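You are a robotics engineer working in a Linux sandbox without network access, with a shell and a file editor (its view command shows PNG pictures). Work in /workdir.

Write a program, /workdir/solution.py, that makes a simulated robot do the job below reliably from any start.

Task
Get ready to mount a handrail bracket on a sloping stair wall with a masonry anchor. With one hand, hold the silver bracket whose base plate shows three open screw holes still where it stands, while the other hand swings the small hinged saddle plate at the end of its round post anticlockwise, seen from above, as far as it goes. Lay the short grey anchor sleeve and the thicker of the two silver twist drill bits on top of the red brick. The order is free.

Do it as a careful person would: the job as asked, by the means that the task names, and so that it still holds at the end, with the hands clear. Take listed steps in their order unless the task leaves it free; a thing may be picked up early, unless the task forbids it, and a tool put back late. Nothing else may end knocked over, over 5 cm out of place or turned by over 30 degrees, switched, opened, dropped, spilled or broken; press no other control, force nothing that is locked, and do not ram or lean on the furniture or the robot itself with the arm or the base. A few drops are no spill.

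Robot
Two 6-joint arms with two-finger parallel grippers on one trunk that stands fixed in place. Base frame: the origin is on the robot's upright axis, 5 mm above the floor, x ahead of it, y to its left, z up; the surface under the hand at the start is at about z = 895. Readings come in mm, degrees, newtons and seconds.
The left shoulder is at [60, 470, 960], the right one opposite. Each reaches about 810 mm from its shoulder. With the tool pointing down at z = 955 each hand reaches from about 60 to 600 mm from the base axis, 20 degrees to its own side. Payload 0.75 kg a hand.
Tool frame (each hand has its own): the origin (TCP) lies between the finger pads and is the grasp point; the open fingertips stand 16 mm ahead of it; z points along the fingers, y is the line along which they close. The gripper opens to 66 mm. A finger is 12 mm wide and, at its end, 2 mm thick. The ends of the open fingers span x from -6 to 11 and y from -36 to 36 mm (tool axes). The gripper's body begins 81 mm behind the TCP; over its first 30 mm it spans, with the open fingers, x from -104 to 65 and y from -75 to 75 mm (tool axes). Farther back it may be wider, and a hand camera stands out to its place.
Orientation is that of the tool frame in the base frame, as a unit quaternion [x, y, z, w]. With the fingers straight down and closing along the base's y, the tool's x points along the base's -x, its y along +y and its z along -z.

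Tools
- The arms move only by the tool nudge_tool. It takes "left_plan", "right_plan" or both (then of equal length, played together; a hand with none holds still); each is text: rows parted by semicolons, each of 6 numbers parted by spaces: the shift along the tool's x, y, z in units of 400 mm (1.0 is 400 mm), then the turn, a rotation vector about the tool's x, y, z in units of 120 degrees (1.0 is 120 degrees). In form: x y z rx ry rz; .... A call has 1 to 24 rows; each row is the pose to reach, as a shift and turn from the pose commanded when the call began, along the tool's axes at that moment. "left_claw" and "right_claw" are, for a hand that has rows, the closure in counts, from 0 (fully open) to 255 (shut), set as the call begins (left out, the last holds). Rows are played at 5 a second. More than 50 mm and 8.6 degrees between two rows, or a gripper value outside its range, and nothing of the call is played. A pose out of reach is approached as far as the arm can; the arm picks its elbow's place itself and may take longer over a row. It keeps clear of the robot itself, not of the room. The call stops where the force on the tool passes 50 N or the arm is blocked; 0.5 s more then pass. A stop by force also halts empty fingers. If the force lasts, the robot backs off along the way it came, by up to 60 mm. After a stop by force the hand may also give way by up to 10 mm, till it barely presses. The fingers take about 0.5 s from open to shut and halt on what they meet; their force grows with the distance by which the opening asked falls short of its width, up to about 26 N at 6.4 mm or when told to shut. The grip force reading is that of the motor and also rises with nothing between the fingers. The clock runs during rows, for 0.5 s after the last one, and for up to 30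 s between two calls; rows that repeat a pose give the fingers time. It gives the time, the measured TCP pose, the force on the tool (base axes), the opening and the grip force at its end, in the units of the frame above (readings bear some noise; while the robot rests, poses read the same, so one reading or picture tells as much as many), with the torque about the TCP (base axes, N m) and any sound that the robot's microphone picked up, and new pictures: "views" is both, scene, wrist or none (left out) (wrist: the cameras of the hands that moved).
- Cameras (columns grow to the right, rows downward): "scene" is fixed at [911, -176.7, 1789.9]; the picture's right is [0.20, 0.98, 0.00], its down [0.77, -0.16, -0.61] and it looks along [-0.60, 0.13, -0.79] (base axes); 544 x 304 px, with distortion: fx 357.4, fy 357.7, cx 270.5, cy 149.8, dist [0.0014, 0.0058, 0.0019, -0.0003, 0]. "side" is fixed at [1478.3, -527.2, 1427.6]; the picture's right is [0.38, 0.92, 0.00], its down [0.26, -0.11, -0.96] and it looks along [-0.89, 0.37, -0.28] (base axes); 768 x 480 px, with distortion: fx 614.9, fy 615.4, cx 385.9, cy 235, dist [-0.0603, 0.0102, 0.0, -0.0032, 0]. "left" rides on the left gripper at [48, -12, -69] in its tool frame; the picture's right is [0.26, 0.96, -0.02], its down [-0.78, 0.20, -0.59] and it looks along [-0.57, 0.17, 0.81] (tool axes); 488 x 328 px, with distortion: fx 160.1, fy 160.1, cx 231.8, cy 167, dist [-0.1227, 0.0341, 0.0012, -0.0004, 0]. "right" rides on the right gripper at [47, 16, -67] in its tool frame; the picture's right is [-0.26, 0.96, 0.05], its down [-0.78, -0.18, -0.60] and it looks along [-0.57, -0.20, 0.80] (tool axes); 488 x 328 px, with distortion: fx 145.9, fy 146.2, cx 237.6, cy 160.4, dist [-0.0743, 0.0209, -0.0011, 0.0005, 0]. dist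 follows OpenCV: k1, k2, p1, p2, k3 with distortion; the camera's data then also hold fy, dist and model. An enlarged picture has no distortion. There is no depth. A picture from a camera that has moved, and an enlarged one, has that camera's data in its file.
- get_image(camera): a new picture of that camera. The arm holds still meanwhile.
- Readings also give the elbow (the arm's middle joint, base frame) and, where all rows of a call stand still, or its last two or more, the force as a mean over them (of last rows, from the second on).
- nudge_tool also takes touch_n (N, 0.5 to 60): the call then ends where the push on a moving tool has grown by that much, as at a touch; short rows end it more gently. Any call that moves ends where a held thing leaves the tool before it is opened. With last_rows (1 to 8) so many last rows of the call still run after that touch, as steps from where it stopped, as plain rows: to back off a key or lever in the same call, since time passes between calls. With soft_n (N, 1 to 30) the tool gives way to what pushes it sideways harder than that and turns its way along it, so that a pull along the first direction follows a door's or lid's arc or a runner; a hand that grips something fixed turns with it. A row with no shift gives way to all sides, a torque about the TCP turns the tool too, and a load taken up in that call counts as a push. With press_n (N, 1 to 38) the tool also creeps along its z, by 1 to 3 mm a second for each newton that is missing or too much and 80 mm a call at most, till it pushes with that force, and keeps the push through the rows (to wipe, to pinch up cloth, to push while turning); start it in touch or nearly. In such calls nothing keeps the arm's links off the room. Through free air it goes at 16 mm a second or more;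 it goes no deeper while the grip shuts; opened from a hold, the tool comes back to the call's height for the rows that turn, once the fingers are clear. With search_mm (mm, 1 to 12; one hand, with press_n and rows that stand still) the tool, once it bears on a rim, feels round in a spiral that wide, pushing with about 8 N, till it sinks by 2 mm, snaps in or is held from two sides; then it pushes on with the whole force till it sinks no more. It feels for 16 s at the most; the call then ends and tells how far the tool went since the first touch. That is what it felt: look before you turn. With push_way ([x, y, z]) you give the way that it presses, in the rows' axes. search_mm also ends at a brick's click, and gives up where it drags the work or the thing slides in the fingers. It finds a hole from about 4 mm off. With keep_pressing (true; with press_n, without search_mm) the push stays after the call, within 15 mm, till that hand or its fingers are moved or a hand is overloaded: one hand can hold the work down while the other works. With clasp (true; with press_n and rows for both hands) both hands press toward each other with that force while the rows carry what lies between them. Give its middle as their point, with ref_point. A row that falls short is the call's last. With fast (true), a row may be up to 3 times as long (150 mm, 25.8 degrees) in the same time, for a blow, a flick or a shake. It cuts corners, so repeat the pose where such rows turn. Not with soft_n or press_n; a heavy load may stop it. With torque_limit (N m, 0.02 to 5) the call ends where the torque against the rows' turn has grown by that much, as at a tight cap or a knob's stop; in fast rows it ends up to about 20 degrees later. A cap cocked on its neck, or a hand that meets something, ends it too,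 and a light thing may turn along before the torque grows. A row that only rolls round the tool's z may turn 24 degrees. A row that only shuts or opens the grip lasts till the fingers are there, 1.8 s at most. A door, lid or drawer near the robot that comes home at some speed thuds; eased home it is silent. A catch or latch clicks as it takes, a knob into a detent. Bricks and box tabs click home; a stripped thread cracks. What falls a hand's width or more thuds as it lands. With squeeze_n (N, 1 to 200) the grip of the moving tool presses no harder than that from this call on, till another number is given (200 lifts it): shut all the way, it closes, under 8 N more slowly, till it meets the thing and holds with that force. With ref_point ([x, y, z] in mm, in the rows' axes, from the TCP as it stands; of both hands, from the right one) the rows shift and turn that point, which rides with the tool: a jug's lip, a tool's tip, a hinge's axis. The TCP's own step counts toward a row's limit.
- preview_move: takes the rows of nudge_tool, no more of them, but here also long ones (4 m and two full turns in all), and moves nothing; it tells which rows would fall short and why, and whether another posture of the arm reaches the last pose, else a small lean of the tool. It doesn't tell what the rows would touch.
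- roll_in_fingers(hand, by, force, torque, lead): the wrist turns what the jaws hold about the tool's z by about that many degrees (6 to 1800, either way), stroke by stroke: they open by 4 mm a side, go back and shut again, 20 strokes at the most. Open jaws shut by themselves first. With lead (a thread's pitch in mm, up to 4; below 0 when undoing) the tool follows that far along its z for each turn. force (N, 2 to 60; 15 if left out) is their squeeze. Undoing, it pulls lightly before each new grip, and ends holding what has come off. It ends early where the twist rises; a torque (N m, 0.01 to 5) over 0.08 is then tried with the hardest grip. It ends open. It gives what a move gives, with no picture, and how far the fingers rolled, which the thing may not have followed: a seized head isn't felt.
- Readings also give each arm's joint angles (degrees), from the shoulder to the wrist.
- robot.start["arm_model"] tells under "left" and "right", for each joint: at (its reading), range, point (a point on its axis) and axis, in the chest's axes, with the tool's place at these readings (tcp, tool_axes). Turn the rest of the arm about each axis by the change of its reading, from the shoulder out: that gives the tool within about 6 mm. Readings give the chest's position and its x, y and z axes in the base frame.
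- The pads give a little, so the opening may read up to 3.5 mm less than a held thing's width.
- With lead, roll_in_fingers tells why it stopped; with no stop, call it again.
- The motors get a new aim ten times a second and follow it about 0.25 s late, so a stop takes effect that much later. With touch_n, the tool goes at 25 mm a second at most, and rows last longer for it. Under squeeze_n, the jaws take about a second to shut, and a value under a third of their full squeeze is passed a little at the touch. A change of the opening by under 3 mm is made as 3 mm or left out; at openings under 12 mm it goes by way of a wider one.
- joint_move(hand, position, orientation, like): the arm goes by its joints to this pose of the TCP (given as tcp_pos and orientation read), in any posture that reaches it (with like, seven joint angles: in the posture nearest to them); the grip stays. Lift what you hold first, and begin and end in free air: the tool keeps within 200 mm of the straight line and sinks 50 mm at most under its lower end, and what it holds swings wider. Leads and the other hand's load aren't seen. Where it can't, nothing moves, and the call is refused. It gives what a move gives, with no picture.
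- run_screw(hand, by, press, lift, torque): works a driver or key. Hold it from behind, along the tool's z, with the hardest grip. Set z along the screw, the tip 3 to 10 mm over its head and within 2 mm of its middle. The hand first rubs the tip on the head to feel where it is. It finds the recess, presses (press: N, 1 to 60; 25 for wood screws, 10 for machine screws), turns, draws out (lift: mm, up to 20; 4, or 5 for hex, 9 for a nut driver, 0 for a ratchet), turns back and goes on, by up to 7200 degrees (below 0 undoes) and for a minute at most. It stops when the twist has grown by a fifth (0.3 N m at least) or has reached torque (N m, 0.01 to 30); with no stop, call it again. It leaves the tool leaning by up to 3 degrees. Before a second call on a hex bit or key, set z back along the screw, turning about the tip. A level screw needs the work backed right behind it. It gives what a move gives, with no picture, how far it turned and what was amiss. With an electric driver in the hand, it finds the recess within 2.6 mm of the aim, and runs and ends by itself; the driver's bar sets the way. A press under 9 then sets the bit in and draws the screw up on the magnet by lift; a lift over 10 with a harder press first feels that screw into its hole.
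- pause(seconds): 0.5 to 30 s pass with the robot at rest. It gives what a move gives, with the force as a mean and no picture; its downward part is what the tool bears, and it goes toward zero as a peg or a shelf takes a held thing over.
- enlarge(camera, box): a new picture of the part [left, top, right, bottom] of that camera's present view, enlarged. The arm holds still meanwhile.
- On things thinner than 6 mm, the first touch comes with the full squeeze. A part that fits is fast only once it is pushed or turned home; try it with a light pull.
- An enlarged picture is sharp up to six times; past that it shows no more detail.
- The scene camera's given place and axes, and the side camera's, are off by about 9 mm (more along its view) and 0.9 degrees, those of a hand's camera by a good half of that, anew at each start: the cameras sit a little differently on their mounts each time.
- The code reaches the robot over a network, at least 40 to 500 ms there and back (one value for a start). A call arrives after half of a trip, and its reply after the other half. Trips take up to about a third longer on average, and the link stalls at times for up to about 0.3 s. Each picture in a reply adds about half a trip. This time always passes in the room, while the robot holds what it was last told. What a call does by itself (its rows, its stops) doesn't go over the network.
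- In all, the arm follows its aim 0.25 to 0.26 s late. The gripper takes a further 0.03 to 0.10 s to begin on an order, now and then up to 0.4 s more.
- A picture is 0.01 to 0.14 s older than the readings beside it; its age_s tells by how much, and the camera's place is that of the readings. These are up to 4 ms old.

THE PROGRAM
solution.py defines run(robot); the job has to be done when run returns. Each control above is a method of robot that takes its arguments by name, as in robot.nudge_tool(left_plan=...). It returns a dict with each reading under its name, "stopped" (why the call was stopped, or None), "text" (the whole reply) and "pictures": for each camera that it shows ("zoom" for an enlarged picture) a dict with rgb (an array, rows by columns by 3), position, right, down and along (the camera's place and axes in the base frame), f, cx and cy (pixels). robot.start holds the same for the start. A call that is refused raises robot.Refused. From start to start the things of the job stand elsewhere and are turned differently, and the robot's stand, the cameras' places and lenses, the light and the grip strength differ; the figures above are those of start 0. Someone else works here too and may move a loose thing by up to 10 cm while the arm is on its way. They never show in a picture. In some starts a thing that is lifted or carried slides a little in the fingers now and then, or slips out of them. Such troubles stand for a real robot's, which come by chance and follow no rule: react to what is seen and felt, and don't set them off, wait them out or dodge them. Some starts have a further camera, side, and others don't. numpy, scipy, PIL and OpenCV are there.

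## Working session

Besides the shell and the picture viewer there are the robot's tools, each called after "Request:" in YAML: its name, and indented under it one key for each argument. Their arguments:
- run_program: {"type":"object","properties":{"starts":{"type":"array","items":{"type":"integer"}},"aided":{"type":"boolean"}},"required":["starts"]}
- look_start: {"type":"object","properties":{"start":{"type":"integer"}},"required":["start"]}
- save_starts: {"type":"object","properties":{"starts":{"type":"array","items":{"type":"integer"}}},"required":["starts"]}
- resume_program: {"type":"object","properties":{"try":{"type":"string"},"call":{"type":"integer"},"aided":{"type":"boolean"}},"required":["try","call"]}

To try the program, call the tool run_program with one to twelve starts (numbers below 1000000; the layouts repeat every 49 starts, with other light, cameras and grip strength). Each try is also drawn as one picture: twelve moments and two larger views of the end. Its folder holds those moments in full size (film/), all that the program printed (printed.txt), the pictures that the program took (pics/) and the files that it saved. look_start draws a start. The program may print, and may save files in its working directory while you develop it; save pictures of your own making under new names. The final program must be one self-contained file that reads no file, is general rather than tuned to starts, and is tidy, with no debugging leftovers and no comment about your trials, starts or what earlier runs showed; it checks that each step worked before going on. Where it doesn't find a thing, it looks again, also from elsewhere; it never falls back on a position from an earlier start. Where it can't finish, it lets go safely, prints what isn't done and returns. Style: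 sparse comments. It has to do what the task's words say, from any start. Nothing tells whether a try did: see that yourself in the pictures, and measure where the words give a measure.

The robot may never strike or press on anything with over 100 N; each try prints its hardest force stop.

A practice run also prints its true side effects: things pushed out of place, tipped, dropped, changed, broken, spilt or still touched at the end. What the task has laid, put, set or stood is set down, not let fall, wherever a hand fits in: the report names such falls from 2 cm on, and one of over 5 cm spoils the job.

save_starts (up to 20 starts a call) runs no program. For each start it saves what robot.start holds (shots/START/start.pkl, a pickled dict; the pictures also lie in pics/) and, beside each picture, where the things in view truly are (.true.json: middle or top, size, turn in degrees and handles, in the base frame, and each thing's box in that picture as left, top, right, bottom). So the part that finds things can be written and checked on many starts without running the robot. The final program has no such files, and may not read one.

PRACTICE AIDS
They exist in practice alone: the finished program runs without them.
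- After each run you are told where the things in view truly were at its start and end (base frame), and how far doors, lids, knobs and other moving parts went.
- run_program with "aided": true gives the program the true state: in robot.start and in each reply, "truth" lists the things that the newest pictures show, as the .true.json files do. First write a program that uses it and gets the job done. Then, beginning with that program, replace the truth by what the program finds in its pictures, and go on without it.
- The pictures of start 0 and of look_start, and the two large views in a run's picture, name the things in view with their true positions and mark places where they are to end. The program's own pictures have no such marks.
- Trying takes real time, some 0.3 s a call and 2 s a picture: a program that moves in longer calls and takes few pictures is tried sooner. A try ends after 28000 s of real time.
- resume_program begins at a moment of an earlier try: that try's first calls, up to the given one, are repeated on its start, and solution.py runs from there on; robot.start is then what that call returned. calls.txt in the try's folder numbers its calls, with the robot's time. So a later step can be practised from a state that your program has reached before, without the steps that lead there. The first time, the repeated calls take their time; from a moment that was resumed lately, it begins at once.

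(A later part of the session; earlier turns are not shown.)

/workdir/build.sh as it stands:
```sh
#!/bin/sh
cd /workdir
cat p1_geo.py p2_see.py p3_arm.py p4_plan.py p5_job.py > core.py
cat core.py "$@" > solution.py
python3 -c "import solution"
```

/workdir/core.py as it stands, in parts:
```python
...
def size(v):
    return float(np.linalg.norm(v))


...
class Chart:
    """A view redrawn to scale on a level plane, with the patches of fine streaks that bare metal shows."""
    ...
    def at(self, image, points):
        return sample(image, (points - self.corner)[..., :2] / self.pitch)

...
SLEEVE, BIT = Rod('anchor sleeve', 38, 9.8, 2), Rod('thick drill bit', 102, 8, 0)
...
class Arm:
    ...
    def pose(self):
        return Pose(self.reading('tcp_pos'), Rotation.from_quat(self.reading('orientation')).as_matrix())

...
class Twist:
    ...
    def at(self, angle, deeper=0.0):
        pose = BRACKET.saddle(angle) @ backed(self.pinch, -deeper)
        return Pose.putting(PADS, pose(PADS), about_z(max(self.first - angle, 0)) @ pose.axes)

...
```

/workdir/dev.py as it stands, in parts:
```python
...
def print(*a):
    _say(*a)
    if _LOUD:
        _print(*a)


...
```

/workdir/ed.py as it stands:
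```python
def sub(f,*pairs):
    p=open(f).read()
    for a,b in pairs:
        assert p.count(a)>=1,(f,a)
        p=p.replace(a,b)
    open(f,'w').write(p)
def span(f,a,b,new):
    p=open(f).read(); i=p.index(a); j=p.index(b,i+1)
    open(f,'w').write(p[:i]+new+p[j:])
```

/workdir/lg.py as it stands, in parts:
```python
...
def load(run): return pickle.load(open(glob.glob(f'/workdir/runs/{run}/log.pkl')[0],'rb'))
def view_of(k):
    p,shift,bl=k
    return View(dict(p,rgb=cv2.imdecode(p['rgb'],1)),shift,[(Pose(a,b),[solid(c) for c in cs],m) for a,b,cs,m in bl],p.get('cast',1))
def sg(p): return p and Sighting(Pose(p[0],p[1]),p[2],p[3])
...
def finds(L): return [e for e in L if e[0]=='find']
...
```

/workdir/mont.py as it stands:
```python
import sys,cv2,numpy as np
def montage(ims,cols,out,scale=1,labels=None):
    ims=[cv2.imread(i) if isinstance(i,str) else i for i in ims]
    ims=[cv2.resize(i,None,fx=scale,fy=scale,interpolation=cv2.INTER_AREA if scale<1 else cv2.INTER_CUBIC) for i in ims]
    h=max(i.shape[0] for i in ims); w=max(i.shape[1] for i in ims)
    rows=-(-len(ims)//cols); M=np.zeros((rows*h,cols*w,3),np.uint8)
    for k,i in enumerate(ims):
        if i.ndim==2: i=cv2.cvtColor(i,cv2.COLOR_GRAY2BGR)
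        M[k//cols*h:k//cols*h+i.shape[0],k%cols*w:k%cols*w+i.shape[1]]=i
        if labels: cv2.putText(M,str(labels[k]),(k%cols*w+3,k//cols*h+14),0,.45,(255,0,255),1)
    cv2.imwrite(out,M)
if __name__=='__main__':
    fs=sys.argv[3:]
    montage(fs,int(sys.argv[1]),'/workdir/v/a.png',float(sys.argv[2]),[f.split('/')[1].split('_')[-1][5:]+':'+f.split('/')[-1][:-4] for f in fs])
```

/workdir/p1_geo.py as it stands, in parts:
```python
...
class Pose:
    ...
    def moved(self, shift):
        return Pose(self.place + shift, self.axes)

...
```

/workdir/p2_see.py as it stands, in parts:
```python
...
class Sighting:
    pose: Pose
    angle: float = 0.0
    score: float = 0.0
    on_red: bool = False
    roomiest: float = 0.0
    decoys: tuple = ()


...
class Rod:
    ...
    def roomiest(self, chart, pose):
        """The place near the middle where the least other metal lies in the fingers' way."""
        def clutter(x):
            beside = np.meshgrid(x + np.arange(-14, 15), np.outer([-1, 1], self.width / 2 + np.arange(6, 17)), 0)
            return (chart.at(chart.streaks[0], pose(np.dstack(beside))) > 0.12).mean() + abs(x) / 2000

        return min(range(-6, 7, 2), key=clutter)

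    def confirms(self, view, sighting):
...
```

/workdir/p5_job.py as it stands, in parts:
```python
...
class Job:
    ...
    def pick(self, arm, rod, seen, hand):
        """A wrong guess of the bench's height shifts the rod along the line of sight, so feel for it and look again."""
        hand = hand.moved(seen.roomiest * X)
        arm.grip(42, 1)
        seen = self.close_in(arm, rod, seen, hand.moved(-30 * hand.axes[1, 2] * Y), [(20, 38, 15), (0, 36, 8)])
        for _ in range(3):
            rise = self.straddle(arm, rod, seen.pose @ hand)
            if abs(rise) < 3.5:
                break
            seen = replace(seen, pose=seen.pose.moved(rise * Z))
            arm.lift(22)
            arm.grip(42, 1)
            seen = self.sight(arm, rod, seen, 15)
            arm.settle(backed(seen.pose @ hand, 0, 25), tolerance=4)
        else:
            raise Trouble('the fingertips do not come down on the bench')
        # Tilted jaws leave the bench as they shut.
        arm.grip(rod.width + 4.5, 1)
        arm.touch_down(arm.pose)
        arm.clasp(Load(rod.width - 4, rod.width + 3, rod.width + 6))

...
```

```bash
cd /workdir && cat > t53.py <<'E'
from lg import *
from multiprocessing import Pool
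def one(d):
    try: L=load(d)
    except Exception: return []
    R=[]
    for e in finds(L):
        if e[2]=='anchor sleeve' and e[5][0] in (50,8) and e[8] and e[7][3]>.5:
            s=sg(e[7]); t=sg(e[8]); v=view_of(e[3])
            chart=Chart(v,s.pose(SLEEVE.middle),60)
            sgn=np.sign(s.pose.axes[:,0]@t.pose.axes[:,0])
            res=[]
            for half,xs in ((14,6),(10,8),(9,10)):
                beside=np.dstack(np.meshgrid(np.arange(-half,half+1),np.outer([-1,1],SLEEVE.width/2+np.arange(6,17 if half==14 else 14)),0))
                cl=lambda o:(chart.at(chart.streaks[0],s.pose(beside+o))>0.12).mean()+size(o)/2000
                res.append(np.array(min(product(range(-xs,xs+1,2),(-1,0,1),[0]),key=cl))[:2]*sgn)
            R.append((e[5][0],d,res))
    return R[:2]
if __name__=='__main__':
    R=sum(Pool(2).map(one,[d.split('/')[1] for d in sorted(glob.glob('runs/05*/log.pkl'))]),[])
    for k in (50,8):
        for i in range(3): print(k,i,sorted(Counter(tuple(int(v) for v in r[2][i]) for r in R if r[0]==k).items()))
E
python3 t53.py
```

```text
50 0 [((-6, -1), 1), ((0, -1), 29), ((6, -1), 6)]
50 1 [((-4, 0), 1), ((0, -1), 7), ((0, 0), 1), ((4, -1), 1), ((6, -1), 3), ((8, -1), 21), ((8, 0), 2)]
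50 2 [((-4, 0), 1), ((0, -1), 4), ((0, 0), 1), ((8, -1), 2), ((10, -1), 16), ((10, 0), 12)]
8 0 [((-6, -1), 1), ((0, -1), 17), ((0, 0), 3), ((6, -1), 15)]
8 1 [((-4, 0), 1), ((0, -1), 1), ((6, -1), 2), ((8, -1), 31), ((8, 0), 1)]
8 2 [((-4, 0), 1), ((8, -1), 1), ((10, -1), 26), ((10, 0), 8)]
```

```bash
cd /workdir && PYTHONPATH=. python3 - <<'E'
from ed import *
sub('p2_see.py',
('''        """The place near the middle where the least other metal lies in the fingers' way."""
        def clutter(x):
            beside = np.meshgrid(x + np.arange(-14, 15), np.outer([-1, 1], self.width / 2 + np.arange(6, 17)), 0)
            return (chart.at(chart.streaks[0], pose(np.dstack(beside))) > 0.12).mean() + abs(x) / 2000

        return min(range(-6, 7, 2), key=clutter)
''','''        """The offset from the middle at which the least other metal lies in the fingers' way."""
        def clutter(offset):
            return (chart.at(chart.streaks[0], pose(beside + offset)) > 0.12).mean() + size(offset) / 2000

        beside = np.dstack(np.meshgrid(np.arange(-10, 11), np.outer([-1, 1], self.width / 2 + np.arange(6, 14)), 0))
        return min(product(range(-8, 9, 2), (-1, 0, 1), [0]), key=clutter)
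'''),
('roomiest: float = 0.0','roomiest: tuple = (0, 0, 0)'))
sub('p5_job.py',('hand.moved(seen.roomiest * X)','hand.moved(seen.roomiest)'))
E
grep -n "def moved" -A3 p1_geo.py; ./build.sh dev.py; cat > cl2.py <<'E'
import pickle,sys,glob,numpy as np
d=glob.glob('runs/'+sys.argv[1].replace('.','_start'))[0]; a,b=map(int,sys.argv[2:4])
for e in pickle.load(open(d+'/log.pkl','rb')):
    if e[0]=='call' and a<=e[1]<=b and e[2]=='nudge_tool':
        s='left' if 'left_plan' in e[3] else 'right'
        print(e[1],s,e[3][s+'_plan'].count(';')+1,e[4][s+'_tcp_pos'],e[4][s+'_joint angles'],e[4]['stopped'],[l[:160] for l in e[5] if 'reach' in l])
E
python3 cl2.py 052.277 50 57; python3 cl2.py 052.276 40 44;  python3 cl2.py 052.276 56 58
```

```text
81:    def moved(self, shift):
82-        return Pose(self.place + shift, self.axes)
83-
84-    def swung(self, angle):
50 right 4 [303.3, -158.3, 983.9] [64.5, -4.4, 0.0, 116.8, -34.4, 49.6, -61.0] None []
51 right 5 [302.9, -161.5, 983.6] [61.4, -7.3, 0.0, 119.9, -28.9, 42.9, -75.6] None []
52 right 5 [304.3, -163.5, 983.1] [57.9, -9.1, 0.0, 121.8, -21.1, 37.8, -91.9] None []
53 right 6 [306.3, -165.5, 983.8] [53.5, -10.3, 0.0, 123.0, -8.7, 34.2, -113.5] None []
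54 right 5 [306.4, -166.8, 984.4] [50.4, -10.5, 0.0, 123.0, 1.5, 34.3, -129.7] None []
55 right 2 [306.2, -167.0, 984.2] [50.4, -10.5, 0.0, 123.0, 1.7, 34.4, -129.0] None ["right hand out of reach, approached as far as the arm can: row 1 (row 1: the arm can't take that pose from this posture; short by 0.0 mm and 4.0 degrees)"]
56 right 1 [308.3, -169.8, 1001.9] [49.7, -11.9, 0.0, 120.7, 2.2, 38.1, -130.2] None []
57 right 5 [300.1, -182.8, 1031.0] [49.2, -16.5, 0.0, 119.4, 2.6, 43.8, -130.7] None []
40 right 5 [362.3, 41.1, 996.3] [63.3, 24.2, 0.0, 77.2, -17.9, 41.8, 74.0] None []
41 right 5 [366.4, 39.0, 995.6] [60.5, 23.9, 0.0, 77.4, -7.0, 40.4, 55.9] None []
42 right 6 [364.5, 40.7, 999.6] [58.0, 23.6, 0.0, 77.3, 5.4, 40.3, 35.6] stopped in row 6 (right hand): the held thing left the tool; the commanded pose is now the measured one []
43 right 4 [359.1, 32.0, 1014.4] [58.0, 21.5, 0.0, 77.3, 5.0, 43.4, 35.8] None []
44 right 1 [359.9, 31.5, 1016.0] [58.0, 21.3, 0.0, 77.3, 4.6, 43.5, 36.1] None []
56 right 5 [373.5, 35.3, 990.7] [54.5, 25.1, 0.0, 76.3, 16.5, 42.7, 18.9] None []
57 right 5 [372.6, 39.2, 995.0] [52.6, 26.9, 0.0, 72.8, 24.2, 47.8, 3.6] stopped in row 5 (right hand): the held thing left the tool; the commanded pose is now the measured one []
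58 right 4 [371.2, 28.7, 1010.8] [51.9, 25.0, 0.0, 72.5, 23.9, 51.0, 4.1] None []
```

Request:
run_program:
  starts: [273,272,278,279,280,282,284,285,286,287,288,289]
  aided: true

```text
start 273: the program ran to its end; ended at 325 s after 309 calls; force stops 0; side effects: none; picture: runs/053_start273/film.png
truly, at the start (base frame, mm): bare handrail bracket middle [310.0, 104.0, 942.0], turned -168.0 degrees; bracket saddle middle [324.0, 39.0, 971.0], turned to -0.0 degrees (shut -40.0, open 40.0); lead anchor middle [463.0, 202.0, 910.0], turned -115.0 degrees; brick middle [622.0, 206.0, 938.0], turned 95.0 degrees; thick masonry bit middle [493.0, 177.0, 909.0], turned -31.0 degrees; pointed pan-head screw middle [457.0, 248.0, 909.0], turned 27.0 degrees; concrete screw middle [538.0, -106.0, 909.0], turned -70.0 degrees; machine screw middle [536.0, -4.0, 909.0], turned 66.0 degrees; concrete screw middle [539.0, -115.0, 909.0], turned -65.0 degrees; concrete screw middle [538.0, -125.0, 909.0], turned -61.0 degrees; machine screw middle [543.0, 20.0, 909.0], turned 84.0 degrees; thin masonry bit middle [544.0, -227.0, 908.0], turned -62.0 degrees; drill speed slider middle [457.0, -428.0, 1148.0], slid to 0.0 (shut 0.0, open 12.0); hammer drill middle [464.0, -431.0, 1046.0], turned 70.0 degrees; bracket cover plate middle [648.0, -96.0, 908.0], turned 8.0 degrees; drill direction switch middle [478.0, -436.0, 1085.0], slid to -0.0 (shut -5.0, open 5.0)
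truly, at the end (base frame, mm): bare handrail bracket middle [309.0, 106.0, 942.0], turned -167.0 degrees; bracket saddle middle [326.0, 43.0, 971.0], turned to 40.0 degrees (shut -40.0, open 40.0); lead anchor middle [617.0, 190.0, 975.0], turned -131.0 degrees; brick middle [623.0, 206.0, 938.0], turned 95.0 degrees; thick masonry bit middle [618.0, 256.0, 974.0], turned -146.0 degrees; drill speed slider middle [457.0, -428.0, 1148.0], slid to 0.0 (shut 0.0, open 12.0); hammer drill middle [464.0, -431.0, 1046.0], turned 70.0 degrees; drill direction switch middle [478.0, -436.0, 1085.0], slid to -0.0 (shut -5.0, open 5.0); drill trigger middle [495.0, -442.0, 1067.0], slid to -0.0 (shut 0.0, open 8.0); drill mode collar middle [518.0, -451.0, 1115.0], turned to 45.0 degrees (shut 0.0, open 90.0); drill chuck middle [549.0, -462.0, 1115.0], turned to 0.0 degrees (shut 0.0, open 150.0); pointed pan-head screw middle [458.0, 250.0, 909.0], turned 29.0 degrees; battery pack middle [485.0, -439.0, 930.0], turned 70.0 degrees; pack release button middle [540.0, -459.0, 925.0], turned to -0.0 degrees (shut 0.0, open 12.0); thin masonry bit middle [544.0, -227.0, 908.0], turned -62.0 degrees
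truly, parts that move: bracket saddle turns from -40 (shut) to 40 (open) degrees: -0 at the start, -2.2 to 40 on the way, 40 at the end; drill speed slider slides from 0 (shut) to 12 (open) mm: 0 at the start, 0 to 0 on the way, 0 at the end; drill direction switch slides from -5 (shut) to 5 (open) mm: -0 at the start, -0 to -0 on the way, -0 at the end; drill trigger slides from 0 (shut) to 8 (open) mm: -0 at the start, -0 to -0 on the way, -0 at the end; drill mode collar turns from 0 (shut) to 90 (open) degrees: 45 at the start, 45 to 45 on the way, 45 at the end; drill chuck turns from 0 (shut) to 150 (open) degrees: 0 at the start, 0 to 0 on the way, 0 at the end; pack release button turns from 0 (shut) to 12 (open) degrees: -0 at the start, -0 to -0 on the way, -0 at the end

start 272: the program ran to its end; ended at 321 s after 298 calls; force stops 0; side effects: none; picture: runs/053_start272/film.png
truly, at the start (base frame, mm): bare handrail bracket middle [387.0, -21.0, 927.0], turned 146.0 degrees; bracket saddle middle [350.0, -76.0, 956.0], turned to -0.0 degrees (shut -40.0, open 40.0); lead anchor middle [473.0, 68.0, 895.0], turned -113.0 degrees; brick middle [624.0, 61.0, 923.0], turned 103.0 degrees; thick masonry bit middle [503.0, 44.0, 894.0], turned -28.0 degrees; pointed pan-head screw middle [465.0, 114.0, 895.0], turned 29.0 degrees; machine screw middle [554.0, -134.0, 894.0], turned 68.0 degrees; machine screw middle [560.0, -110.0, 894.0], turned 87.0 degrees; concrete screw middle [560.0, -237.0, 895.0], turned -67.0 degrees; concrete screw middle [562.0, -246.0, 895.0], turned -63.0 degrees; concrete screw middle [561.0, -255.0, 895.0], turned -59.0 degrees
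truly, at the end (base frame, mm): bare handrail bracket middle [387.0, -21.0, 927.0], turned 147.0 degrees; bracket saddle middle [354.0, -77.0, 956.0], turned to 40.0 degrees (shut -40.0, open 40.0); lead anchor middle [631.0, 21.0, 960.0], turned -108.0 degrees; brick middle [624.0, 61.0, 923.0], turned 103.0 degrees; thick masonry bit middle [622.0, 103.0, 959.0], turned 26.0 degrees; drill speed slider middle [506.0, -561.0, 1134.0], slid to 0.0 (shut 0.0, open 12.0); blow-out pump middle [346.0, 511.0, 911.0], turned -174.0 degrees; hammer drill middle [512.0, -566.0, 1031.0], turned 56.0 degrees; drill trigger middle [540.0, -584.0, 1053.0], slid to -0.0 (shut 0.0, open 8.0); drill mode collar middle [560.0, -598.0, 1100.0], turned to 45.0 degrees (shut 0.0, open 90.0); pointed pan-head screw middle [467.0, 119.0, 895.0], turned 35.0 degrees; hole brush middle [454.0, 544.0, 899.0], turned -173.0 degrees
truly, parts that move: bracket saddle turns from -40 (shut) to 40 (open) degrees: -0 at the start, -0.2 to 40 on the way, 40 at the end; drill trigger slides from 0 (shut) to 8 (open) mm: -0 at the start, -0 to -0 on the way, -0 at the end; drill mode collar turns from 0 (shut) to 90 (open) degrees: 45 at the start, 45 to 45 on the way, 45 at the end; drill speed slider slides from 0 (shut) to 12 (open) mm: 0 at the start, 0 to 0 on the way, 0 at the end

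start 278: the program ran to its end; ended at 372 s after 346 calls; force stops 0; side effects: none; picture: runs/053_start278/film.png
truly, at the start (base frame, mm): bare handrail bracket middle [367.0, 124.0, 936.0], turned -128.0 degrees; bracket saddle middle [419.0, 82.0, 965.0], turned to -0.0 degrees (shut -40.0, open 40.0); lead anchor middle [513.0, 251.0, 903.0], turned -122.0 degrees; brick middle [653.0, 241.0, 931.0], turned 72.0 degrees; thick masonry bit middle [539.0, 222.0, 903.0], turned -38.0 degrees; pointed pan-head screw middle [513.0, 297.0, 903.0], turned 19.0 degrees; concrete screw middle [546.0, -65.0, 903.0], turned -77.0 degrees; concrete screw middle [544.0, -83.0, 903.0], turned -69.0 degrees; concrete screw middle [546.0, -74.0, 903.0], turned -73.0 degrees; thin masonry bit middle [536.0, -185.0, 901.0], turned -69.0 degrees; machine screw middle [557.0, 37.0, 903.0], turned 58.0 degrees; drill speed slider middle [437.0, -383.0, 1142.0], slid to 0.0 (shut 0.0, open 12.0); hammer drill middle [442.0, -389.0, 1039.0], turned 43.0 degrees; machine screw middle [568.0, 60.0, 903.0], turned 77.0 degrees; drill trigger middle [465.0, -413.0, 1061.0], slid to -0.0 (shut 0.0, open 8.0); drill mode collar middle [481.0, -431.0, 1109.0], turned to 45.0 degrees (shut 0.0, open 90.0)
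truly, at the end (base frame, mm): bare handrail bracket middle [367.0, 123.0, 936.0], turned -125.0 degrees; bracket saddle middle [423.0, 88.0, 965.0], turned to 40.0 degrees (shut -40.0, open 40.0); lead anchor middle [648.0, 226.0, 969.0], turned -93.0 degrees; brick middle [652.0, 241.0, 931.0], turned 72.0 degrees; thick masonry bit middle [660.0, 271.0, 968.0], turned -78.0 degrees; drill speed slider middle [437.0, -383.0, 1142.0], slid to 0.0 (shut 0.0, open 12.0); hammer drill middle [442.0, -389.0, 1039.0], turned 43.0 degrees; drill direction switch middle [452.0, -400.0, 1079.0], slid to -0.0 (shut -5.0, open 5.0); drill mode collar middle [481.0, -431.0, 1109.0], turned to 45.0 degrees (shut 0.0, open 90.0); drill trigger middle [465.0, -413.0, 1061.0], slid to -0.0 (shut 0.0, open 8.0); drill chuck middle [503.0, -455.0, 1109.0], turned to 0.0 degrees (shut 0.0, open 150.0); battery pack middle [457.0, -405.0, 924.0], turned 43.0 degrees; safety goggles middle [374.0, -586.0, 933.0], turned 99.0 degrees; pointed pan-head screw middle [514.0, 298.0, 903.0], turned 19.0 degrees; thin masonry bit middle [536.0, -185.0, 901.0], turned -69.0 degrees
truly, parts that move: bracket saddle turns from -40 (shut) to 40 (open) degrees: -0 at the start, -0 to 40 on the way, 40 at the end; drill speed slider slides from 0 (shut) to 12 (open) mm: 0 at the start, 0 to 0 on the way, 0 at the end; drill trigger slides from 0 (shut) to 8 (open) mm: -0 at the start, -0 to -0 on the way, -0 at the end; drill mode collar turns from 0 (shut) to 90 (open) degrees: 45 at the start, 45 to 45 on the way, 45 at the end; drill chuck turns from 0 (shut) to 150 (open) degrees: 0 at the start, 0 to 0 on the way, 0 at the end; drill direction switch slides from -5 (shut) to 5 (open) mm: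 -0 at the start, -0 to -0 on the way, -0 at the end

start 279: the program ran to its end; ended at 362 s after 310 calls; force stops 0; side effects: none; picture: runs/053_start279/film.png
truly, at the start (base frame, mm): bare handrail bracket middle [374.0, 144.0, 930.0], turned -132.0 degrees; bracket saddle middle [424.0, 100.0, 959.0], turned to -0.0 degrees (shut -40.0, open 40.0); lead anchor middle [468.0, 210.0, 898.0], turned -111.0 degrees; brick middle [610.0, 235.0, 925.0], turned -86.0 degrees; thick masonry bit middle [498.0, 186.0, 897.0], turned -27.0 degrees; drill speed slider middle [498.0, -434.0, 1136.0], slid to 0.0 (shut 0.0, open 12.0); hammer drill middle [505.0, -431.0, 1034.0], turned 112.0 degrees; drill direction switch middle [519.0, -426.0, 1073.0], slid to -0.0 (shut -5.0, open 5.0); drill trigger middle [536.0, -419.0, 1055.0], slid to -0.0 (shut 0.0, open 8.0); drill mode collar middle [558.0, -410.0, 1103.0], turned to 45.0 degrees (shut 0.0, open 90.0); pointed pan-head screw middle [459.0, 255.0, 897.0], turned 30.0 degrees; drill chuck middle [588.0, -397.0, 1103.0], turned to 0.0 degrees (shut 0.0, open 150.0); battery pack middle [526.0, -423.0, 918.0], turned 112.0 degrees; safety goggles middle [494.0, -638.0, 925.0], turned 110.0 degrees; pack release button middle [580.0, -401.0, 912.0], turned to -0.0 degrees (shut 0.0, open 12.0); machine screw middle [558.0, 33.0, 897.0], turned 88.0 degrees
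truly, at the end (base frame, mm): bare handrail bracket middle [373.0, 145.0, 930.0], turned -132.0 degrees; bracket saddle middle [424.0, 104.0, 959.0], turned to 40.0 degrees (shut -40.0, open 40.0); lead anchor middle [616.0, 221.0, 963.0], turned 128.0 degrees; brick middle [608.0, 238.0, 925.0], turned -86.0 degrees; thick masonry bit middle [605.0, 293.0, 962.0], turned 139.0 degrees; drill speed slider middle [498.0, -434.0, 1136.0], slid to 0.0 (shut 0.0, open 12.0); hammer drill middle [505.0, -431.0, 1034.0], turned 112.0 degrees; drill direction switch middle [519.0, -426.0, 1073.0], slid to -0.0 (shut -5.0, open 5.0); drill mode collar middle [558.0, -410.0, 1103.0], turned to 45.0 degrees (shut 0.0, open 90.0); drill trigger middle [536.0, -419.0, 1055.0], slid to -0.0 (shut 0.0, open 8.0); drill chuck middle [588.0, -397.0, 1103.0], turned to 0.0 degrees (shut 0.0, open 150.0); pointed pan-head screw middle [459.0, 255.0, 897.0], turned 30.0 degrees; battery pack middle [526.0, -423.0, 918.0], turned 112.0 degrees; pack release button middle [580.0, -401.0, 912.0], turned to -0.0 degrees (shut 0.0, open 12.0)
truly, parts that move: bracket saddle turns from -40 (shut) to 40 (open) degrees: -0 at the start, -0 to 40 on the way, 40 at the end; drill speed slider slides from 0 (shut) to 12 (open) mm: 0 at the start, 0 to 0 on the way, 0 at the end; drill direction switch slides from -5 (shut) to 5 (open) mm: -0 at the start, -0 to -0 on the way, -0 at the end; drill trigger slides from 0 (shut) to 8 (open) mm: -0 at the start, -0 to -0 on the way, -0 at the end; drill mode collar turns from 0 (shut) to 90 (open) degrees: 45 at the start, 45 to 45 on the way, 45 at the end; drill chuck turns from 0 (shut) to 150 (open) degrees: 0 at the start, 0 to 0 on the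 way, 0 at the end; pack release button turns from 0 (shut) to 12 (open) degrees: -0 at the start, -0 to -0 on the way, -0 at the end

start 280: the program ran to its end; ended at 370 s after 313 calls; force stops 0; side effects: none; picture: runs/053_start280/film.png
truly, at the start (base frame, mm): bare handrail bracket middle [369.0, 146.0, 933.0], turned -124.0 degrees; bracket saddle middle [424.0, 108.0, 962.0], turned to -0.0 degrees (shut -40.0, open 40.0); lead anchor middle [452.0, 230.0, 901.0], turned -115.0 degrees; brick middle [608.0, 233.0, 929.0], turned 105.0 degrees; thick masonry bit middle [481.0, 204.0, 900.0], turned -31.0 degrees; drill speed slider middle [448.0, -413.0, 1139.0], slid to 0.0 (shut 0.0, open 12.0); hammer drill middle [455.0, -416.0, 1037.0], turned 68.0 degrees; drill direction switch middle [469.0, -421.0, 1077.0], slid to -0.0 (shut -5.0, open 5.0); drill trigger middle [486.0, -428.0, 1059.0], slid to -0.0 (shut 0.0, open 8.0); drill mode collar middle [508.0, -437.0, 1106.0], turned to 45.0 degrees (shut 0.0, open 90.0); drill chuck middle [539.0, -449.0, 1106.0], turned to 0.0 degrees (shut 0.0, open 150.0); pointed pan-head screw middle [446.0, 276.0, 901.0], turned 26.0 degrees; battery pack middle [476.0, -424.0, 921.0], turned 68.0 degrees; safety goggles middle [418.0, -618.0, 933.0], turned 106.0 degrees; pack release button middle [530.0, -446.0, 916.0], turned to -0.0 degrees (shut 0.0, open 12.0); machine screw middle [530.0, 47.0, 900.0], turned 84.0 degrees
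truly, at the end (base frame, mm): bare handrail bracket middle [369.0, 146.0, 933.0], turned -122.0 degrees; bracket saddle middle [426.0, 114.0, 962.0], turned to 40.0 degrees (shut -40.0, open 40.0); lead anchor middle [616.0, 208.0, 966.0], turned -135.0 degrees; brick middle [608.0, 233.0, 929.0], turned 105.0 degrees; thick masonry bit middle [598.0, 263.0, 965.0], turned 135.0 degrees; drill speed slider middle [448.0, -413.0, 1139.0], slid to 0.0 (shut 0.0, open 12.0); hammer drill middle [455.0, -416.0, 1037.0], turned 68.0 degrees; drill direction switch middle [469.0, -421.0, 1077.0], slid to -0.0 (shut -5.0, open 5.0); drill trigger middle [486.0, -428.0, 1059.0], slid to -0.0 (shut 0.0, open 8.0); drill mode collar middle [508.0, -437.0, 1106.0], turned to 45.0 degrees (shut 0.0, open 90.0); drill chuck middle [539.0, -449.0, 1106.0], turned to 0.0 degrees (shut 0.0, open 150.0); pointed pan-head screw middle [446.0, 277.0, 901.0], turned 27.0 degrees; battery pack middle [476.0, -424.0, 921.0], turned 68.0 degrees; pack release button middle [530.0, -446.0, 916.0], turned to -0.0 degrees (shut 0.0, open 12.0); safety goggles middle [418.0, -618.0, 933.0], turned 106.0 degrees; thin masonry bit middle [529.0, -200.0, 899.0], turned -62.0 degrees
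truly, parts that move: bracket saddle turns from -40 (shut) to 40 (open) degrees: -0 at the start, -0 to 40 on the way, 40 at the end; drill speed slider slides from 0 (shut) to 12 (open) mm: 0 at the start, 0 to 0 on the way, 0 at the end; drill direction switch slides from -5 (shut) to 5 (open) mm: -0 at the start, -0 to -0 on the way, -0 at the end; drill trigger slides from 0 (shut) to 8 (open) mm: -0 at the start, -0 to -0 on the way, -0 at the end; drill mode collar turns from 0 (shut) to 90 (open) degrees: 45 at the start, 45 to 45 on the way, 45 at the end; drill chuck turns from 0 (shut) to 150 (open) degrees: 0 at the start, 0 to 0 on the way, 0 at the end; pack release button turns from 0 (shut) to 12 (open) degrees: -0 at the start, -0 to -0 on the way, -0 at the end

start 282: the program ran to its end; ended at 264 s after 258 calls; force stops 0; side effects: none; picture: runs/053_start282/film.png
truly, at the start (base frame, mm): bare handrail bracket middle [361.0, 187.0, 937.0], turned 153.0 degrees; bracket saddle middle [331.0, 128.0, 966.0], turned to -0.0 degrees (shut -40.0, open 40.0); lead anchor middle [460.0, 257.0, 904.0], turned -110.0 degrees; brick middle [594.0, 274.0, 932.0], turned -88.0 degrees; thick masonry bit middle [491.0, 235.0, 904.0], turned -26.0 degrees; drill speed slider middle [528.0, -372.0, 1143.0], slid to 0.0 (shut 0.0, open 12.0); hammer drill middle [534.0, -376.0, 1040.0], turned 53.0 degrees; drill direction switch middle [546.0, -385.0, 1080.0], slid to -0.0 (shut -5.0, open 5.0); pointed pan-head screw middle [450.0, 302.0, 904.0], turned 31.0 degrees; drill trigger middle [560.0, -396.0, 1062.0], slid to -0.0 (shut 0.0, open 8.0); drill mode collar middle [579.0, -411.0, 1110.0], turned to 45.0 degrees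 (shut 0.0, open 90.0); drill chuck middle [606.0, -431.0, 1110.0], turned to 0.0 degrees (shut 0.0, open 150.0); safety goggles middle [503.0, -589.0, 934.0], turned 111.0 degrees; battery pack middle [552.0, -390.0, 925.0], turned 53.0 degrees; pack release button middle [598.0, -425.0, 919.0], turned to -0.0 degrees (shut 0.0, open 12.0); blow-out pump middle [314.0, 695.0, 921.0], turned -171.0 degrees
truly, at the end (base frame, mm): bare handrail bracket middle [361.0, 189.0, 937.0], turned 152.0 degrees; bracket saddle middle [334.0, 130.0, 966.0], turned to 40.0 degrees (shut -40.0, open 40.0); lead anchor middle [604.0, 255.0, 969.0], turned -155.0 degrees; brick middle [596.0, 272.0, 932.0], turned -88.0 degrees; thick masonry bit middle [598.0, 302.0, 969.0], turned -57.0 degrees; drill speed slider middle [528.0, -372.0, 1143.0], slid to 0.0 (shut 0.0, open 12.0); hammer drill middle [534.0, -376.0, 1040.0], turned 53.0 degrees; drill direction switch middle [546.0, -385.0, 1080.0], slid to -0.0 (shut -5.0, open 5.0); drill trigger middle [560.0, -396.0, 1062.0], slid to -0.0 (shut 0.0, open 8.0); drill mode collar middle [579.0, -411.0, 1110.0], turned to 45.0 degrees (shut 0.0, open 90.0); pointed pan-head screw middle [450.0, 302.0, 904.0], turned 31.0 degrees; drill chuck middle [606.0, -431.0, 1110.0], turned to 0.0 degrees (shut 0.0, open 150.0); battery pack middle [552.0, -390.0, 925.0], turned 53.0 degrees
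truly, parts that move: bracket saddle turns from -40 (shut) to 40 (open) degrees: -0 at the start, -0 to 40 on the way, 40 at the end; drill speed slider slides from 0 (shut) to 12 (open) mm: 0 at the start, 0 to 0 on the way, 0 at the end; drill direction switch slides from -5 (shut) to 5 (open) mm: -0 at the start, -0 to -0 on the way, -0 at the end; drill trigger slides from 0 (shut) to 8 (open) mm: -0 at the start, -0 to -0 on the way, -0 at the end; drill mode collar turns from 0 (shut) to 90 (open) degrees: 45 at the start, 45 to 45 on the way, 45 at the end; drill chuck turns from 0 (shut) to 150 (open) degrees: 0 at the start, 0 to 0 on the way, 0 at the end; pack release button turns from 0 (shut) to 12 (open) degrees: -0 at the start, -0 to -0 on the way, -0 at the end

start 284: the program ran to its end; ended at 301 s after 304 calls; force stops 0; side effects: none; picture: runs/053_start284/film.png
truly, at the start (base frame, mm): bare handrail bracket middle [433.0, 48.0, 945.0], turned -161.0 degrees; bracket saddle middle [455.0, -14.0, 974.0], turned to -0.0 degrees (shut -40.0, open 40.0); lead anchor middle [485.0, 205.0, 913.0], turned -116.0 degrees; brick middle [636.0, 180.0, 941.0], turned 95.0 degrees; thick masonry bit middle [513.0, 179.0, 912.0], turned -32.0 degrees; pointed pan-head screw middle [480.0, 251.0, 913.0], turned 25.0 degrees; concrete screw middle [552.0, -105.0, 913.0], turned -71.0 degrees; concrete screw middle [553.0, -114.0, 913.0], turned -67.0 degrees; concrete screw middle [552.0, -124.0, 913.0], turned -62.0 degrees; machine screw middle [552.0, -3.0, 912.0], turned 65.0 degrees; machine screw middle [560.0, 21.0, 912.0], turned 83.0 degrees; thin masonry bit middle [555.0, -226.0, 911.0], turned -63.0 degrees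; drill speed slider middle [458.0, -432.0, 1152.0], slid to 0.0 (shut 0.0, open 12.0); hammer drill middle [465.0, -434.0, 1049.0], turned 78.0 degrees; drill direction switch middle [480.0, -437.0, 1089.0], slid to -0.0 (shut -5.0, open 5.0); drill trigger middle [498.0, -441.0, 1071.0], slid to -0.0 (shut 0.0, open 8.0)
truly, at the end (base frame, mm): bare handrail bracket middle [434.0, 51.0, 945.0], turned -160.0 degrees; bracket saddle middle [460.0, -9.0, 974.0], turned to 40.0 degrees (shut -40.0, open 40.0); lead anchor middle [642.0, 164.0, 978.0], turned -114.0 degrees; brick middle [637.0, 181.0, 941.0], turned 95.0 degrees; thick masonry bit middle [640.0, 212.0, 977.0], turned -115.0 degrees; drill speed slider middle [458.0, -432.0, 1152.0], slid to 0.0 (shut 0.0, open 12.0); hammer drill middle [465.0, -434.0, 1049.0], turned 78.0 degrees; drill direction switch middle [480.0, -437.0, 1089.0], slid to -0.0 (shut -5.0, open 5.0); drill trigger middle [498.0, -441.0, 1071.0], slid to -0.0 (shut 0.0, open 8.0); drill mode collar middle [522.0, -446.0, 1118.0], turned to 45.0 degrees (shut 0.0, open 90.0); drill chuck middle [554.0, -453.0, 1118.0], turned to 0.0 degrees (shut 0.0, open 150.0); battery pack middle [487.0, -439.0, 933.0], turned 78.0 degrees; pointed pan-head screw middle [480.0, 252.0, 913.0], turned 26.0 degrees; pack release button middle [545.0, -451.0, 928.0], turned to -0.0 degrees (shut 0.0, open 12.0); thin masonry bit middle [555.0, -226.0, 911.0], turned -63.0 degrees
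truly, parts that move: bracket saddle turns from -40 (shut) to 40 (open) degrees: -0 at the start, -0 to 40 on the way, 40 at the end; drill speed slider slides from 0 (shut) to 12 (open) mm: 0 at the start, 0 to 0 on the way, 0 at the end; drill direction switch slides from -5 (shut) to 5 (open) mm: -0 at the start, -0 to -0 on the way, -0 at the end; drill trigger slides from 0 (shut) to 8 (open) mm: -0 at the start, -0 to -0 on the way, -0 at the end; drill mode collar turns from 0 (shut) to 90 (open) degrees: 45 at the start, 45 to 45 on the way, 45 at the end; drill chuck turns from 0 (shut) to 150 (open) degrees: 0 at the start, 0 to 0 on the way, 0 at the end; pack release button turns from 0 (shut) to 12 (open) degrees: -0 at the start, -0 to -0 on the way, -0 at the end

start 285: the program ran to its end; ended at 485 s after 416 calls; force stops 0; side effects: none; picture: runs/053_start285/film.png
truly, at the start (base frame, mm): bare handrail bracket middle [435.0, -92.0, 943.0], turned -149.0 degrees; bracket saddle middle [470.0, -149.0, 972.0], turned to -0.0 degrees (shut -40.0, open 40.0); lead anchor middle [539.0, -51.0, 911.0], turned -117.0 degrees; brick middle [687.0, -78.0, 938.0], turned 90.0 degrees; thick masonry bit middle [568.0, -78.0, 910.0], turned -33.0 degrees; pointed pan-head screw middle [535.0, -6.0, 910.0], turned 25.0 degrees; machine screw middle [604.0, -260.0, 910.0], turned 64.0 degrees; machine screw middle [612.0, -236.0, 910.0], turned 82.0 degrees; concrete screw middle [602.0, -362.0, 910.0], turned -72.0 degrees; concrete screw middle [603.0, -371.0, 910.0], turned -67.0 degrees; concrete screw middle [602.0, -381.0, 910.0], turned -63.0 degrees
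truly, at the end (base frame, mm): bare handrail bracket middle [435.0, -89.0, 943.0], turned -149.0 degrees; bracket saddle middle [472.0, -143.0, 972.0], turned to 40.0 degrees (shut -40.0, open 40.0); lead anchor middle [666.0, -84.0, 976.0], turned -149.0 degrees; brick middle [686.0, -77.0, 938.0], turned 90.0 degrees; thick masonry bit middle [685.0, -116.0, 975.0], turned -46.0 degrees; blow-out pump middle [447.0, 400.0, 927.0], turned -178.0 degrees
truly, parts that move: bracket saddle turns from -40 (shut) to 40 (open) degrees: -0 at the start, -0.6 to 40 on the way, 40 at the end; pump plunger slides from 0 (shut) to 90 (open) mm: -0 at the start, -0 to -0 on the way, -0 at the end
anchor sleeve: a move fell short: stopped in row 3 (left hand): the held thing left the tool; the commanded pose is now the measured one

start 286: the program ran to its end; ended at 287 s after 258 calls; force stops 0; side effects: none; picture: runs/053_start286/film.png
truly, at the start (base frame, mm): bare handrail bracket middle [403.0, 112.0, 930.0], turned 173.0 degrees; bracket saddle middle [395.0, 46.0, 959.0], turned to -0.0 degrees (shut -40.0, open 40.0); lead anchor middle [471.0, 224.0, 897.0], turned -113.0 degrees; brick middle [628.0, 230.0, 925.0], turned 89.0 degrees; thick masonry bit middle [501.0, 199.0, 896.0], turned -29.0 degrees; drill speed slider middle [505.0, -410.0, 1136.0], slid to 0.0 (shut 0.0, open 12.0); hammer drill middle [511.0, -415.0, 1033.0], turned 50.0 degrees; drill direction switch middle [523.0, -424.0, 1073.0], slid to -0.0 (shut -5.0, open 5.0); pointed pan-head screw middle [464.0, 269.0, 897.0], turned 29.0 degrees; drill trigger middle [537.0, -436.0, 1055.0], slid to -0.0 (shut 0.0, open 8.0); drill mode collar middle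 [555.0, -452.0, 1103.0], turned to 45.0 degrees (shut 0.0, open 90.0); drill chuck middle [580.0, -473.0, 1103.0], turned to 0.0 degrees (shut 0.0, open 150.0); battery pack middle [528.0, -429.0, 917.0], turned 50.0 degrees; safety goggles middle [473.0, -624.0, 928.0], turned 109.0 degrees; pack release button middle [573.0, -467.0, 912.0], turned to -0.0 degrees (shut 0.0, open 12.0); machine screw middle [557.0, 45.0, 896.0], turned 86.0 degrees
truly, at the end (base frame, mm): bare handrail bracket middle [402.0, 112.0, 930.0], turned 173.0 degrees; bracket saddle middle [398.0, 47.0, 959.0], turned to 40.0 degrees (shut -40.0, open 40.0); lead anchor middle [625.0, 200.0, 962.0], turned -106.0 degrees; brick middle [628.0, 231.0, 925.0], turned 89.0 degrees; thick masonry bit middle [622.0, 261.0, 961.0], turned 119.0 degrees; drill speed slider middle [505.0, -410.0, 1136.0], slid to 0.0 (shut 0.0, open 12.0); hammer drill middle [511.0, -415.0, 1033.0], turned 50.0 degrees; drill direction switch middle [523.0, -424.0, 1073.0], slid to -0.0 (shut -5.0, open 5.0); drill trigger middle [537.0, -436.0, 1055.0], slid to -0.0 (shut 0.0, open 8.0); drill mode collar middle [555.0, -452.0, 1103.0], turned to 45.0 degrees (shut 0.0, open 90.0); drill chuck middle [580.0, -473.0, 1103.0], turned to 0.0 degrees (shut 0.0, open 150.0); pointed pan-head screw middle [464.0, 269.0, 897.0], turned 29.0 degrees; battery pack middle [528.0, -429.0, 917.0], turned 50.0 degrees
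truly, parts that move: bracket saddle turns from -40 (shut) to 40 (open) degrees: -0 at the start, -0 to 40 on the way, 40 at the end; drill speed slider slides from 0 (shut) to 12 (open) mm: 0 at the start, 0 to 0 on the way, 0 at the end; drill direction switch slides from -5 (shut) to 5 (open) mm: -0 at the start, -0 to -0 on the way, -0 at the end; drill trigger slides from 0 (shut) to 8 (open) mm: -0 at the start, -0 to -0 on the way, -0 at the end; drill mode collar turns from 0 (shut) to 90 (open) degrees: 45 at the start, 45 to 45 on the way, 45 at the end; drill chuck turns from 0 (shut) to 150 (open) degrees: 0 at the start, 0 to 0 on the way, 0 at the end; pack release button turns from 0 (shut) to 12 (open) degrees: -0 at the start, -0 to -0 on the way, -0 at the end

start 287: the program ran to its end; ended at 346 s after 288 calls; force stops 0; side effects: none; picture: runs/053_start287/film.png
truly, at the start (base frame, mm): bare handrail bracket middle [325.0, 118.0, 945.0], turned 174.0 degrees; bracket saddle middle [319.0, 52.0, 974.0], turned to -0.0 degrees (shut -40.0, open 40.0); lead anchor middle [470.0, 271.0, 913.0], turned -113.0 degrees; brick middle [638.0, 260.0, 941.0], turned 107.0 degrees; thick masonry bit middle [500.0, 247.0, 912.0], turned -29.0 degrees; drill speed slider middle [480.0, -372.0, 1151.0], slid to 0.0 (shut 0.0, open 12.0); hammer drill middle [487.0, -371.0, 1049.0], turned 94.0 degrees; drill direction switch middle [502.0, -370.0, 1088.0], slid to -0.0 (shut -5.0, open 5.0); drill trigger middle [520.0, -369.0, 1071.0], slid to -0.0 (shut 0.0, open 8.0); drill mode collar middle [545.0, -367.0, 1118.0], turned to 45.0 degrees (shut 0.0, open 90.0); drill chuck middle [577.0, -365.0, 1118.0], turned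 to 0.0 degrees (shut 0.0, open 150.0); pointed pan-head screw middle [462.0, 317.0, 912.0], turned 28.0 degrees; safety goggles middle [468.0, -577.0, 941.0], turned 108.0 degrees; battery pack middle [510.0, -370.0, 933.0], turned 94.0 degrees; pack release button middle [568.0, -365.0, 928.0], turned to -0.0 degrees (shut 0.0, open 12.0); machine screw middle [554.0, 92.0, 912.0], turned 86.0 degrees
truly, at the end (base frame, mm): bare handrail bracket middle [325.0, 120.0, 945.0], turned 176.0 degrees; bracket saddle middle [324.0, 55.0, 974.0], turned to 40.0 degrees (shut -40.0, open 40.0); lead anchor middle [639.0, 242.0, 978.0], turned -133.0 degrees; brick middle [638.0, 260.0, 941.0], turned 107.0 degrees; thick masonry bit middle [631.0, 297.0, 977.0], turned -133.0 degrees; drill speed slider middle [480.0, -372.0, 1151.0], slid to 0.0 (shut 0.0, open 12.0); hammer drill middle [487.0, -371.0, 1049.0], turned 94.0 degrees; drill direction switch middle [502.0, -370.0, 1088.0], slid to -0.0 (shut -5.0, open 5.0); drill trigger middle [520.0, -369.0, 1071.0], slid to -0.0 (shut 0.0, open 8.0); drill mode collar middle [545.0, -367.0, 1118.0], turned to 45.0 degrees (shut 0.0, open 90.0); drill chuck middle [577.0, -365.0, 1118.0], turned to 0.0 degrees (shut 0.0, open 150.0); battery pack middle [510.0, -370.0, 933.0], turned 94.0 degrees; pointed pan-head screw middle [463.0, 318.0, 912.0], turned 29.0 degrees; pack release button middle [568.0, -365.0, 928.0], turned to -0.0 degrees (shut 0.0, open 12.0); safety goggles middle [468.0, -577.0, 941.0], turned 108.0 degrees
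truly, parts that move: bracket saddle turns from -40 (shut) to 40 (open) degrees: -0 at the start, -0 to 40 on the way, 40 at the end; drill speed slider slides from 0 (shut) to 12 (open) mm: 0 at the start, 0 to 0 on the way, 0 at the end; drill direction switch slides from -5 (shut) to 5 (open) mm: -0 at the start, -0 to -0 on the way, -0 at the end; drill trigger slides from 0 (shut) to 8 (open) mm: -0 at the start, -0 to -0 on the way, -0 at the end; drill mode collar turns from 0 (shut) to 90 (open) degrees: 45 at the start, 45 to 45 on the way, 45 at the end; drill chuck turns from 0 (shut) to 150 (open) degrees: 0 at the start, 0 to 0 on the way, 0 at the end; pack release button turns from 0 (shut) to 12 (open) degrees: -0 at the start, -0 to -0 on the way, -0 at the end

start 288: the program ran to its end; ended at 411 s after 307 calls; force stops 0; side effects: none; picture: runs/053_start288/film.png
truly, at the start (base frame, mm): bare handrail bracket middle [342.0, 115.0, 932.0], turned -160.0 degrees; bracket saddle middle [365.0, 52.0, 961.0], turned to -0.0 degrees (shut -40.0, open 40.0); lead anchor middle [469.0, 192.0, 900.0], turned -116.0 degrees; brick middle [620.0, 193.0, 928.0], turned -84.0 degrees; thick masonry bit middle [498.0, 166.0, 899.0], turned -32.0 degrees; drill speed slider middle [459.0, -461.0, 1139.0], slid to 0.0 (shut 0.0, open 12.0); hammer drill middle [466.0, -462.0, 1036.0], turned 85.0 degrees; drill direction switch middle [481.0, -463.0, 1076.0], slid to -0.0 (shut -5.0, open 5.0); drill trigger middle [499.0, -464.0, 1058.0], slid to -0.0 (shut 0.0, open 8.0); drill mode collar middle [524.0, -466.0, 1105.0], turned to 45.0 degrees (shut 0.0, open 90.0); drill chuck middle [556.0, -469.0, 1105.0], turned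 to 0.0 degrees (shut 0.0, open 150.0); battery pack middle [489.0, -463.0, 920.0], turned 85.0 degrees; pointed pan-head screw middle [463.0, 238.0, 900.0], turned 26.0 degrees; safety goggles middle [428.0, -654.0, 929.0], turned 106.0 degrees; pack release button middle [547.0, -468.0, 915.0], turned to -0.0 degrees (shut 0.0, open 12.0); thin masonry bit middle [541.0, -239.0, 898.0], turned -63.0 degrees
truly, at the end (base frame, mm): bare handrail bracket middle [342.0, 116.0, 932.0], turned -160.0 degrees; bracket saddle middle [368.0, 56.0, 961.0], turned to 40.0 degrees (shut -40.0, open 40.0); lead anchor middle [626.0, 177.0, 965.0], turned -113.0 degrees; brick middle [619.0, 193.0, 928.0], turned -84.0 degrees; thick masonry bit middle [619.0, 226.0, 964.0], turned -113.0 degrees; drill speed slider middle [459.0, -461.0, 1139.0], slid to 0.0 (shut 0.0, open 12.0); hammer drill middle [466.0, -462.0, 1036.0], turned 85.0 degrees; drill direction switch middle [481.0, -463.0, 1076.0], slid to -0.0 (shut -5.0, open 5.0); drill trigger middle [499.0, -464.0, 1058.0], slid to -0.0 (shut 0.0, open 8.0); drill mode collar middle [524.0, -466.0, 1105.0], turned to 45.0 degrees (shut 0.0, open 90.0); drill chuck middle [556.0, -469.0, 1105.0], turned to 0.0 degrees (shut 0.0, open 150.0); pointed pan-head screw middle [464.0, 239.0, 900.0], turned 27.0 degrees; battery pack middle [489.0, -463.0, 920.0], turned 85.0 degrees; thin masonry bit middle [541.0, -239.0, 898.0], turned -63.0 degrees; pack release button middle [547.0, -468.0, 915.0], turned to -0.0 degrees (shut 0.0, open 12.0)
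truly, parts that move: bracket saddle turns from -40 (shut) to 40 (open) degrees: -0 at the start, -0 to 40 on the way, 40 at the end; drill speed slider slides from 0 (shut) to 12 (open) mm: 0 at the start, 0 to 0 on the way, 0 at the end; drill direction switch slides from -5 (shut) to 5 (open) mm: -0 at the start, -0 to -0 on the way, -0 at the end; drill trigger slides from 0 (shut) to 8 (open) mm: -0 at the start, -0 to -0 on the way, -0 at the end; drill mode collar turns from 0 (shut) to 90 (open) degrees: 45 at the start, 45 to 45 on the way, 45 at the end; drill chuck turns from 0 (shut) to 150 (open) degrees: 0 at the start, 0 to 0 on the way, 0 at the end; pack release button turns from 0 (shut) to 12 (open) degrees: -0 at the start, -0 to -0 on the way, -0 at the end

start 289: the program ran to its end; ended at 348 s after 280 calls; force stops 0; side effects: none; picture: runs/053_start289/film.png
truly, at the start (base frame, mm): bare handrail bracket middle [437.0, 54.0, 940.0], turned 120.0 degrees; bracket saddle middle [379.0, 21.0, 969.0], turned to -0.0 degrees (shut -40.0, open 40.0); lead anchor middle [474.0, 199.0, 907.0], turned -115.0 degrees; brick middle [627.0, 180.0, 935.0], turned -80.0 degrees; thick masonry bit middle [504.0, 174.0, 906.0], turned -30.0 degrees; drill speed slider middle [470.0, -446.0, 1146.0], slid to 0.0 (shut 0.0, open 12.0); hammer drill middle [477.0, -448.0, 1043.0], turned 74.0 degrees; drill direction switch middle [491.0, -453.0, 1083.0], slid to -0.0 (shut -5.0, open 5.0); drill trigger middle [509.0, -458.0, 1065.0], slid to -0.0 (shut 0.0, open 8.0); drill mode collar middle [532.0, -464.0, 1113.0], turned to 45.0 degrees (shut 0.0, open 90.0); drill chuck middle [564.0, -473.0, 1113.0], turned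 to 0.0 degrees (shut 0.0, open 150.0); pointed pan-head screw middle [468.0, 245.0, 907.0], turned 27.0 degrees; battery pack middle [498.0, -455.0, 927.0], turned 74.0 degrees; safety goggles middle [453.0, -648.0, 938.0], turned 107.0 degrees; pack release button middle [555.0, -471.0, 922.0], turned to -0.0 degrees (shut 0.0, open 12.0); machine screw middle [554.0, 18.0, 906.0], turned 85.0 degrees
truly, at the end (base frame, mm): bare handrail bracket middle [440.0, 55.0, 940.0], turned 121.0 degrees; bracket saddle middle [387.0, 18.0, 969.0], turned to 40.0 degrees (shut -40.0, open 40.0); lead anchor middle [625.0, 162.0, 972.0], turned -125.0 degrees; brick middle [628.0, 177.0, 935.0], turned -80.0 degrees; thick masonry bit middle [619.0, 222.0, 972.0], turned -126.0 degrees; drill speed slider middle [470.0, -446.0, 1146.0], slid to 0.0 (shut 0.0, open 12.0); hammer drill middle [477.0, -448.0, 1043.0], turned 74.0 degrees; drill direction switch middle [491.0, -453.0, 1083.0], slid to -0.0 (shut -5.0, open 5.0); drill trigger middle [509.0, -458.0, 1065.0], slid to -0.0 (shut 0.0, open 8.0); drill mode collar middle [532.0, -464.0, 1113.0], turned to 45.0 degrees (shut 0.0, open 90.0); drill chuck middle [564.0, -473.0, 1113.0], turned to 0.0 degrees (shut 0.0, open 150.0); pointed pan-head screw middle [468.0, 245.0, 907.0], turned 28.0 degrees; battery pack middle [498.0, -455.0, 927.0], turned 74.0 degrees; pack release button middle [555.0, -471.0, 922.0], turned to -0.0 degrees (shut 0.0, open 12.0); thin masonry bit middle [557.0, -230.0, 905.0], turned -61.0 degrees
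truly, parts that move: bracket saddle turns from -40 (shut) to 40 (open) degrees: -0 at the start, -0 to 40 on the way, 40 at the end; drill speed slider slides from 0 (shut) to 12 (open) mm: 0 at the start, 0 to 0 on the way, 0 at the end; drill direction switch slides from -5 (shut) to 5 (open) mm: -0 at the start, -0 to -0 on the way, -0 at the end; drill trigger slides from 0 (shut) to 8 (open) mm: -0 at the start, -0 to -0 on the way, -0 at the end; drill mode collar turns from 0 (shut) to 90 (open) degrees: 45 at the start, 45 to 45 on the way, 45 at the end; drill chuck turns from 0 (shut) to 150 (open) degrees: 0 at the start, 0 to 0 on the way, 0 at the end; pack release button turns from 0 (shut) to 12 (open) degrees: -0 at the start, -0 to -0 on the way, -0 at the end
```

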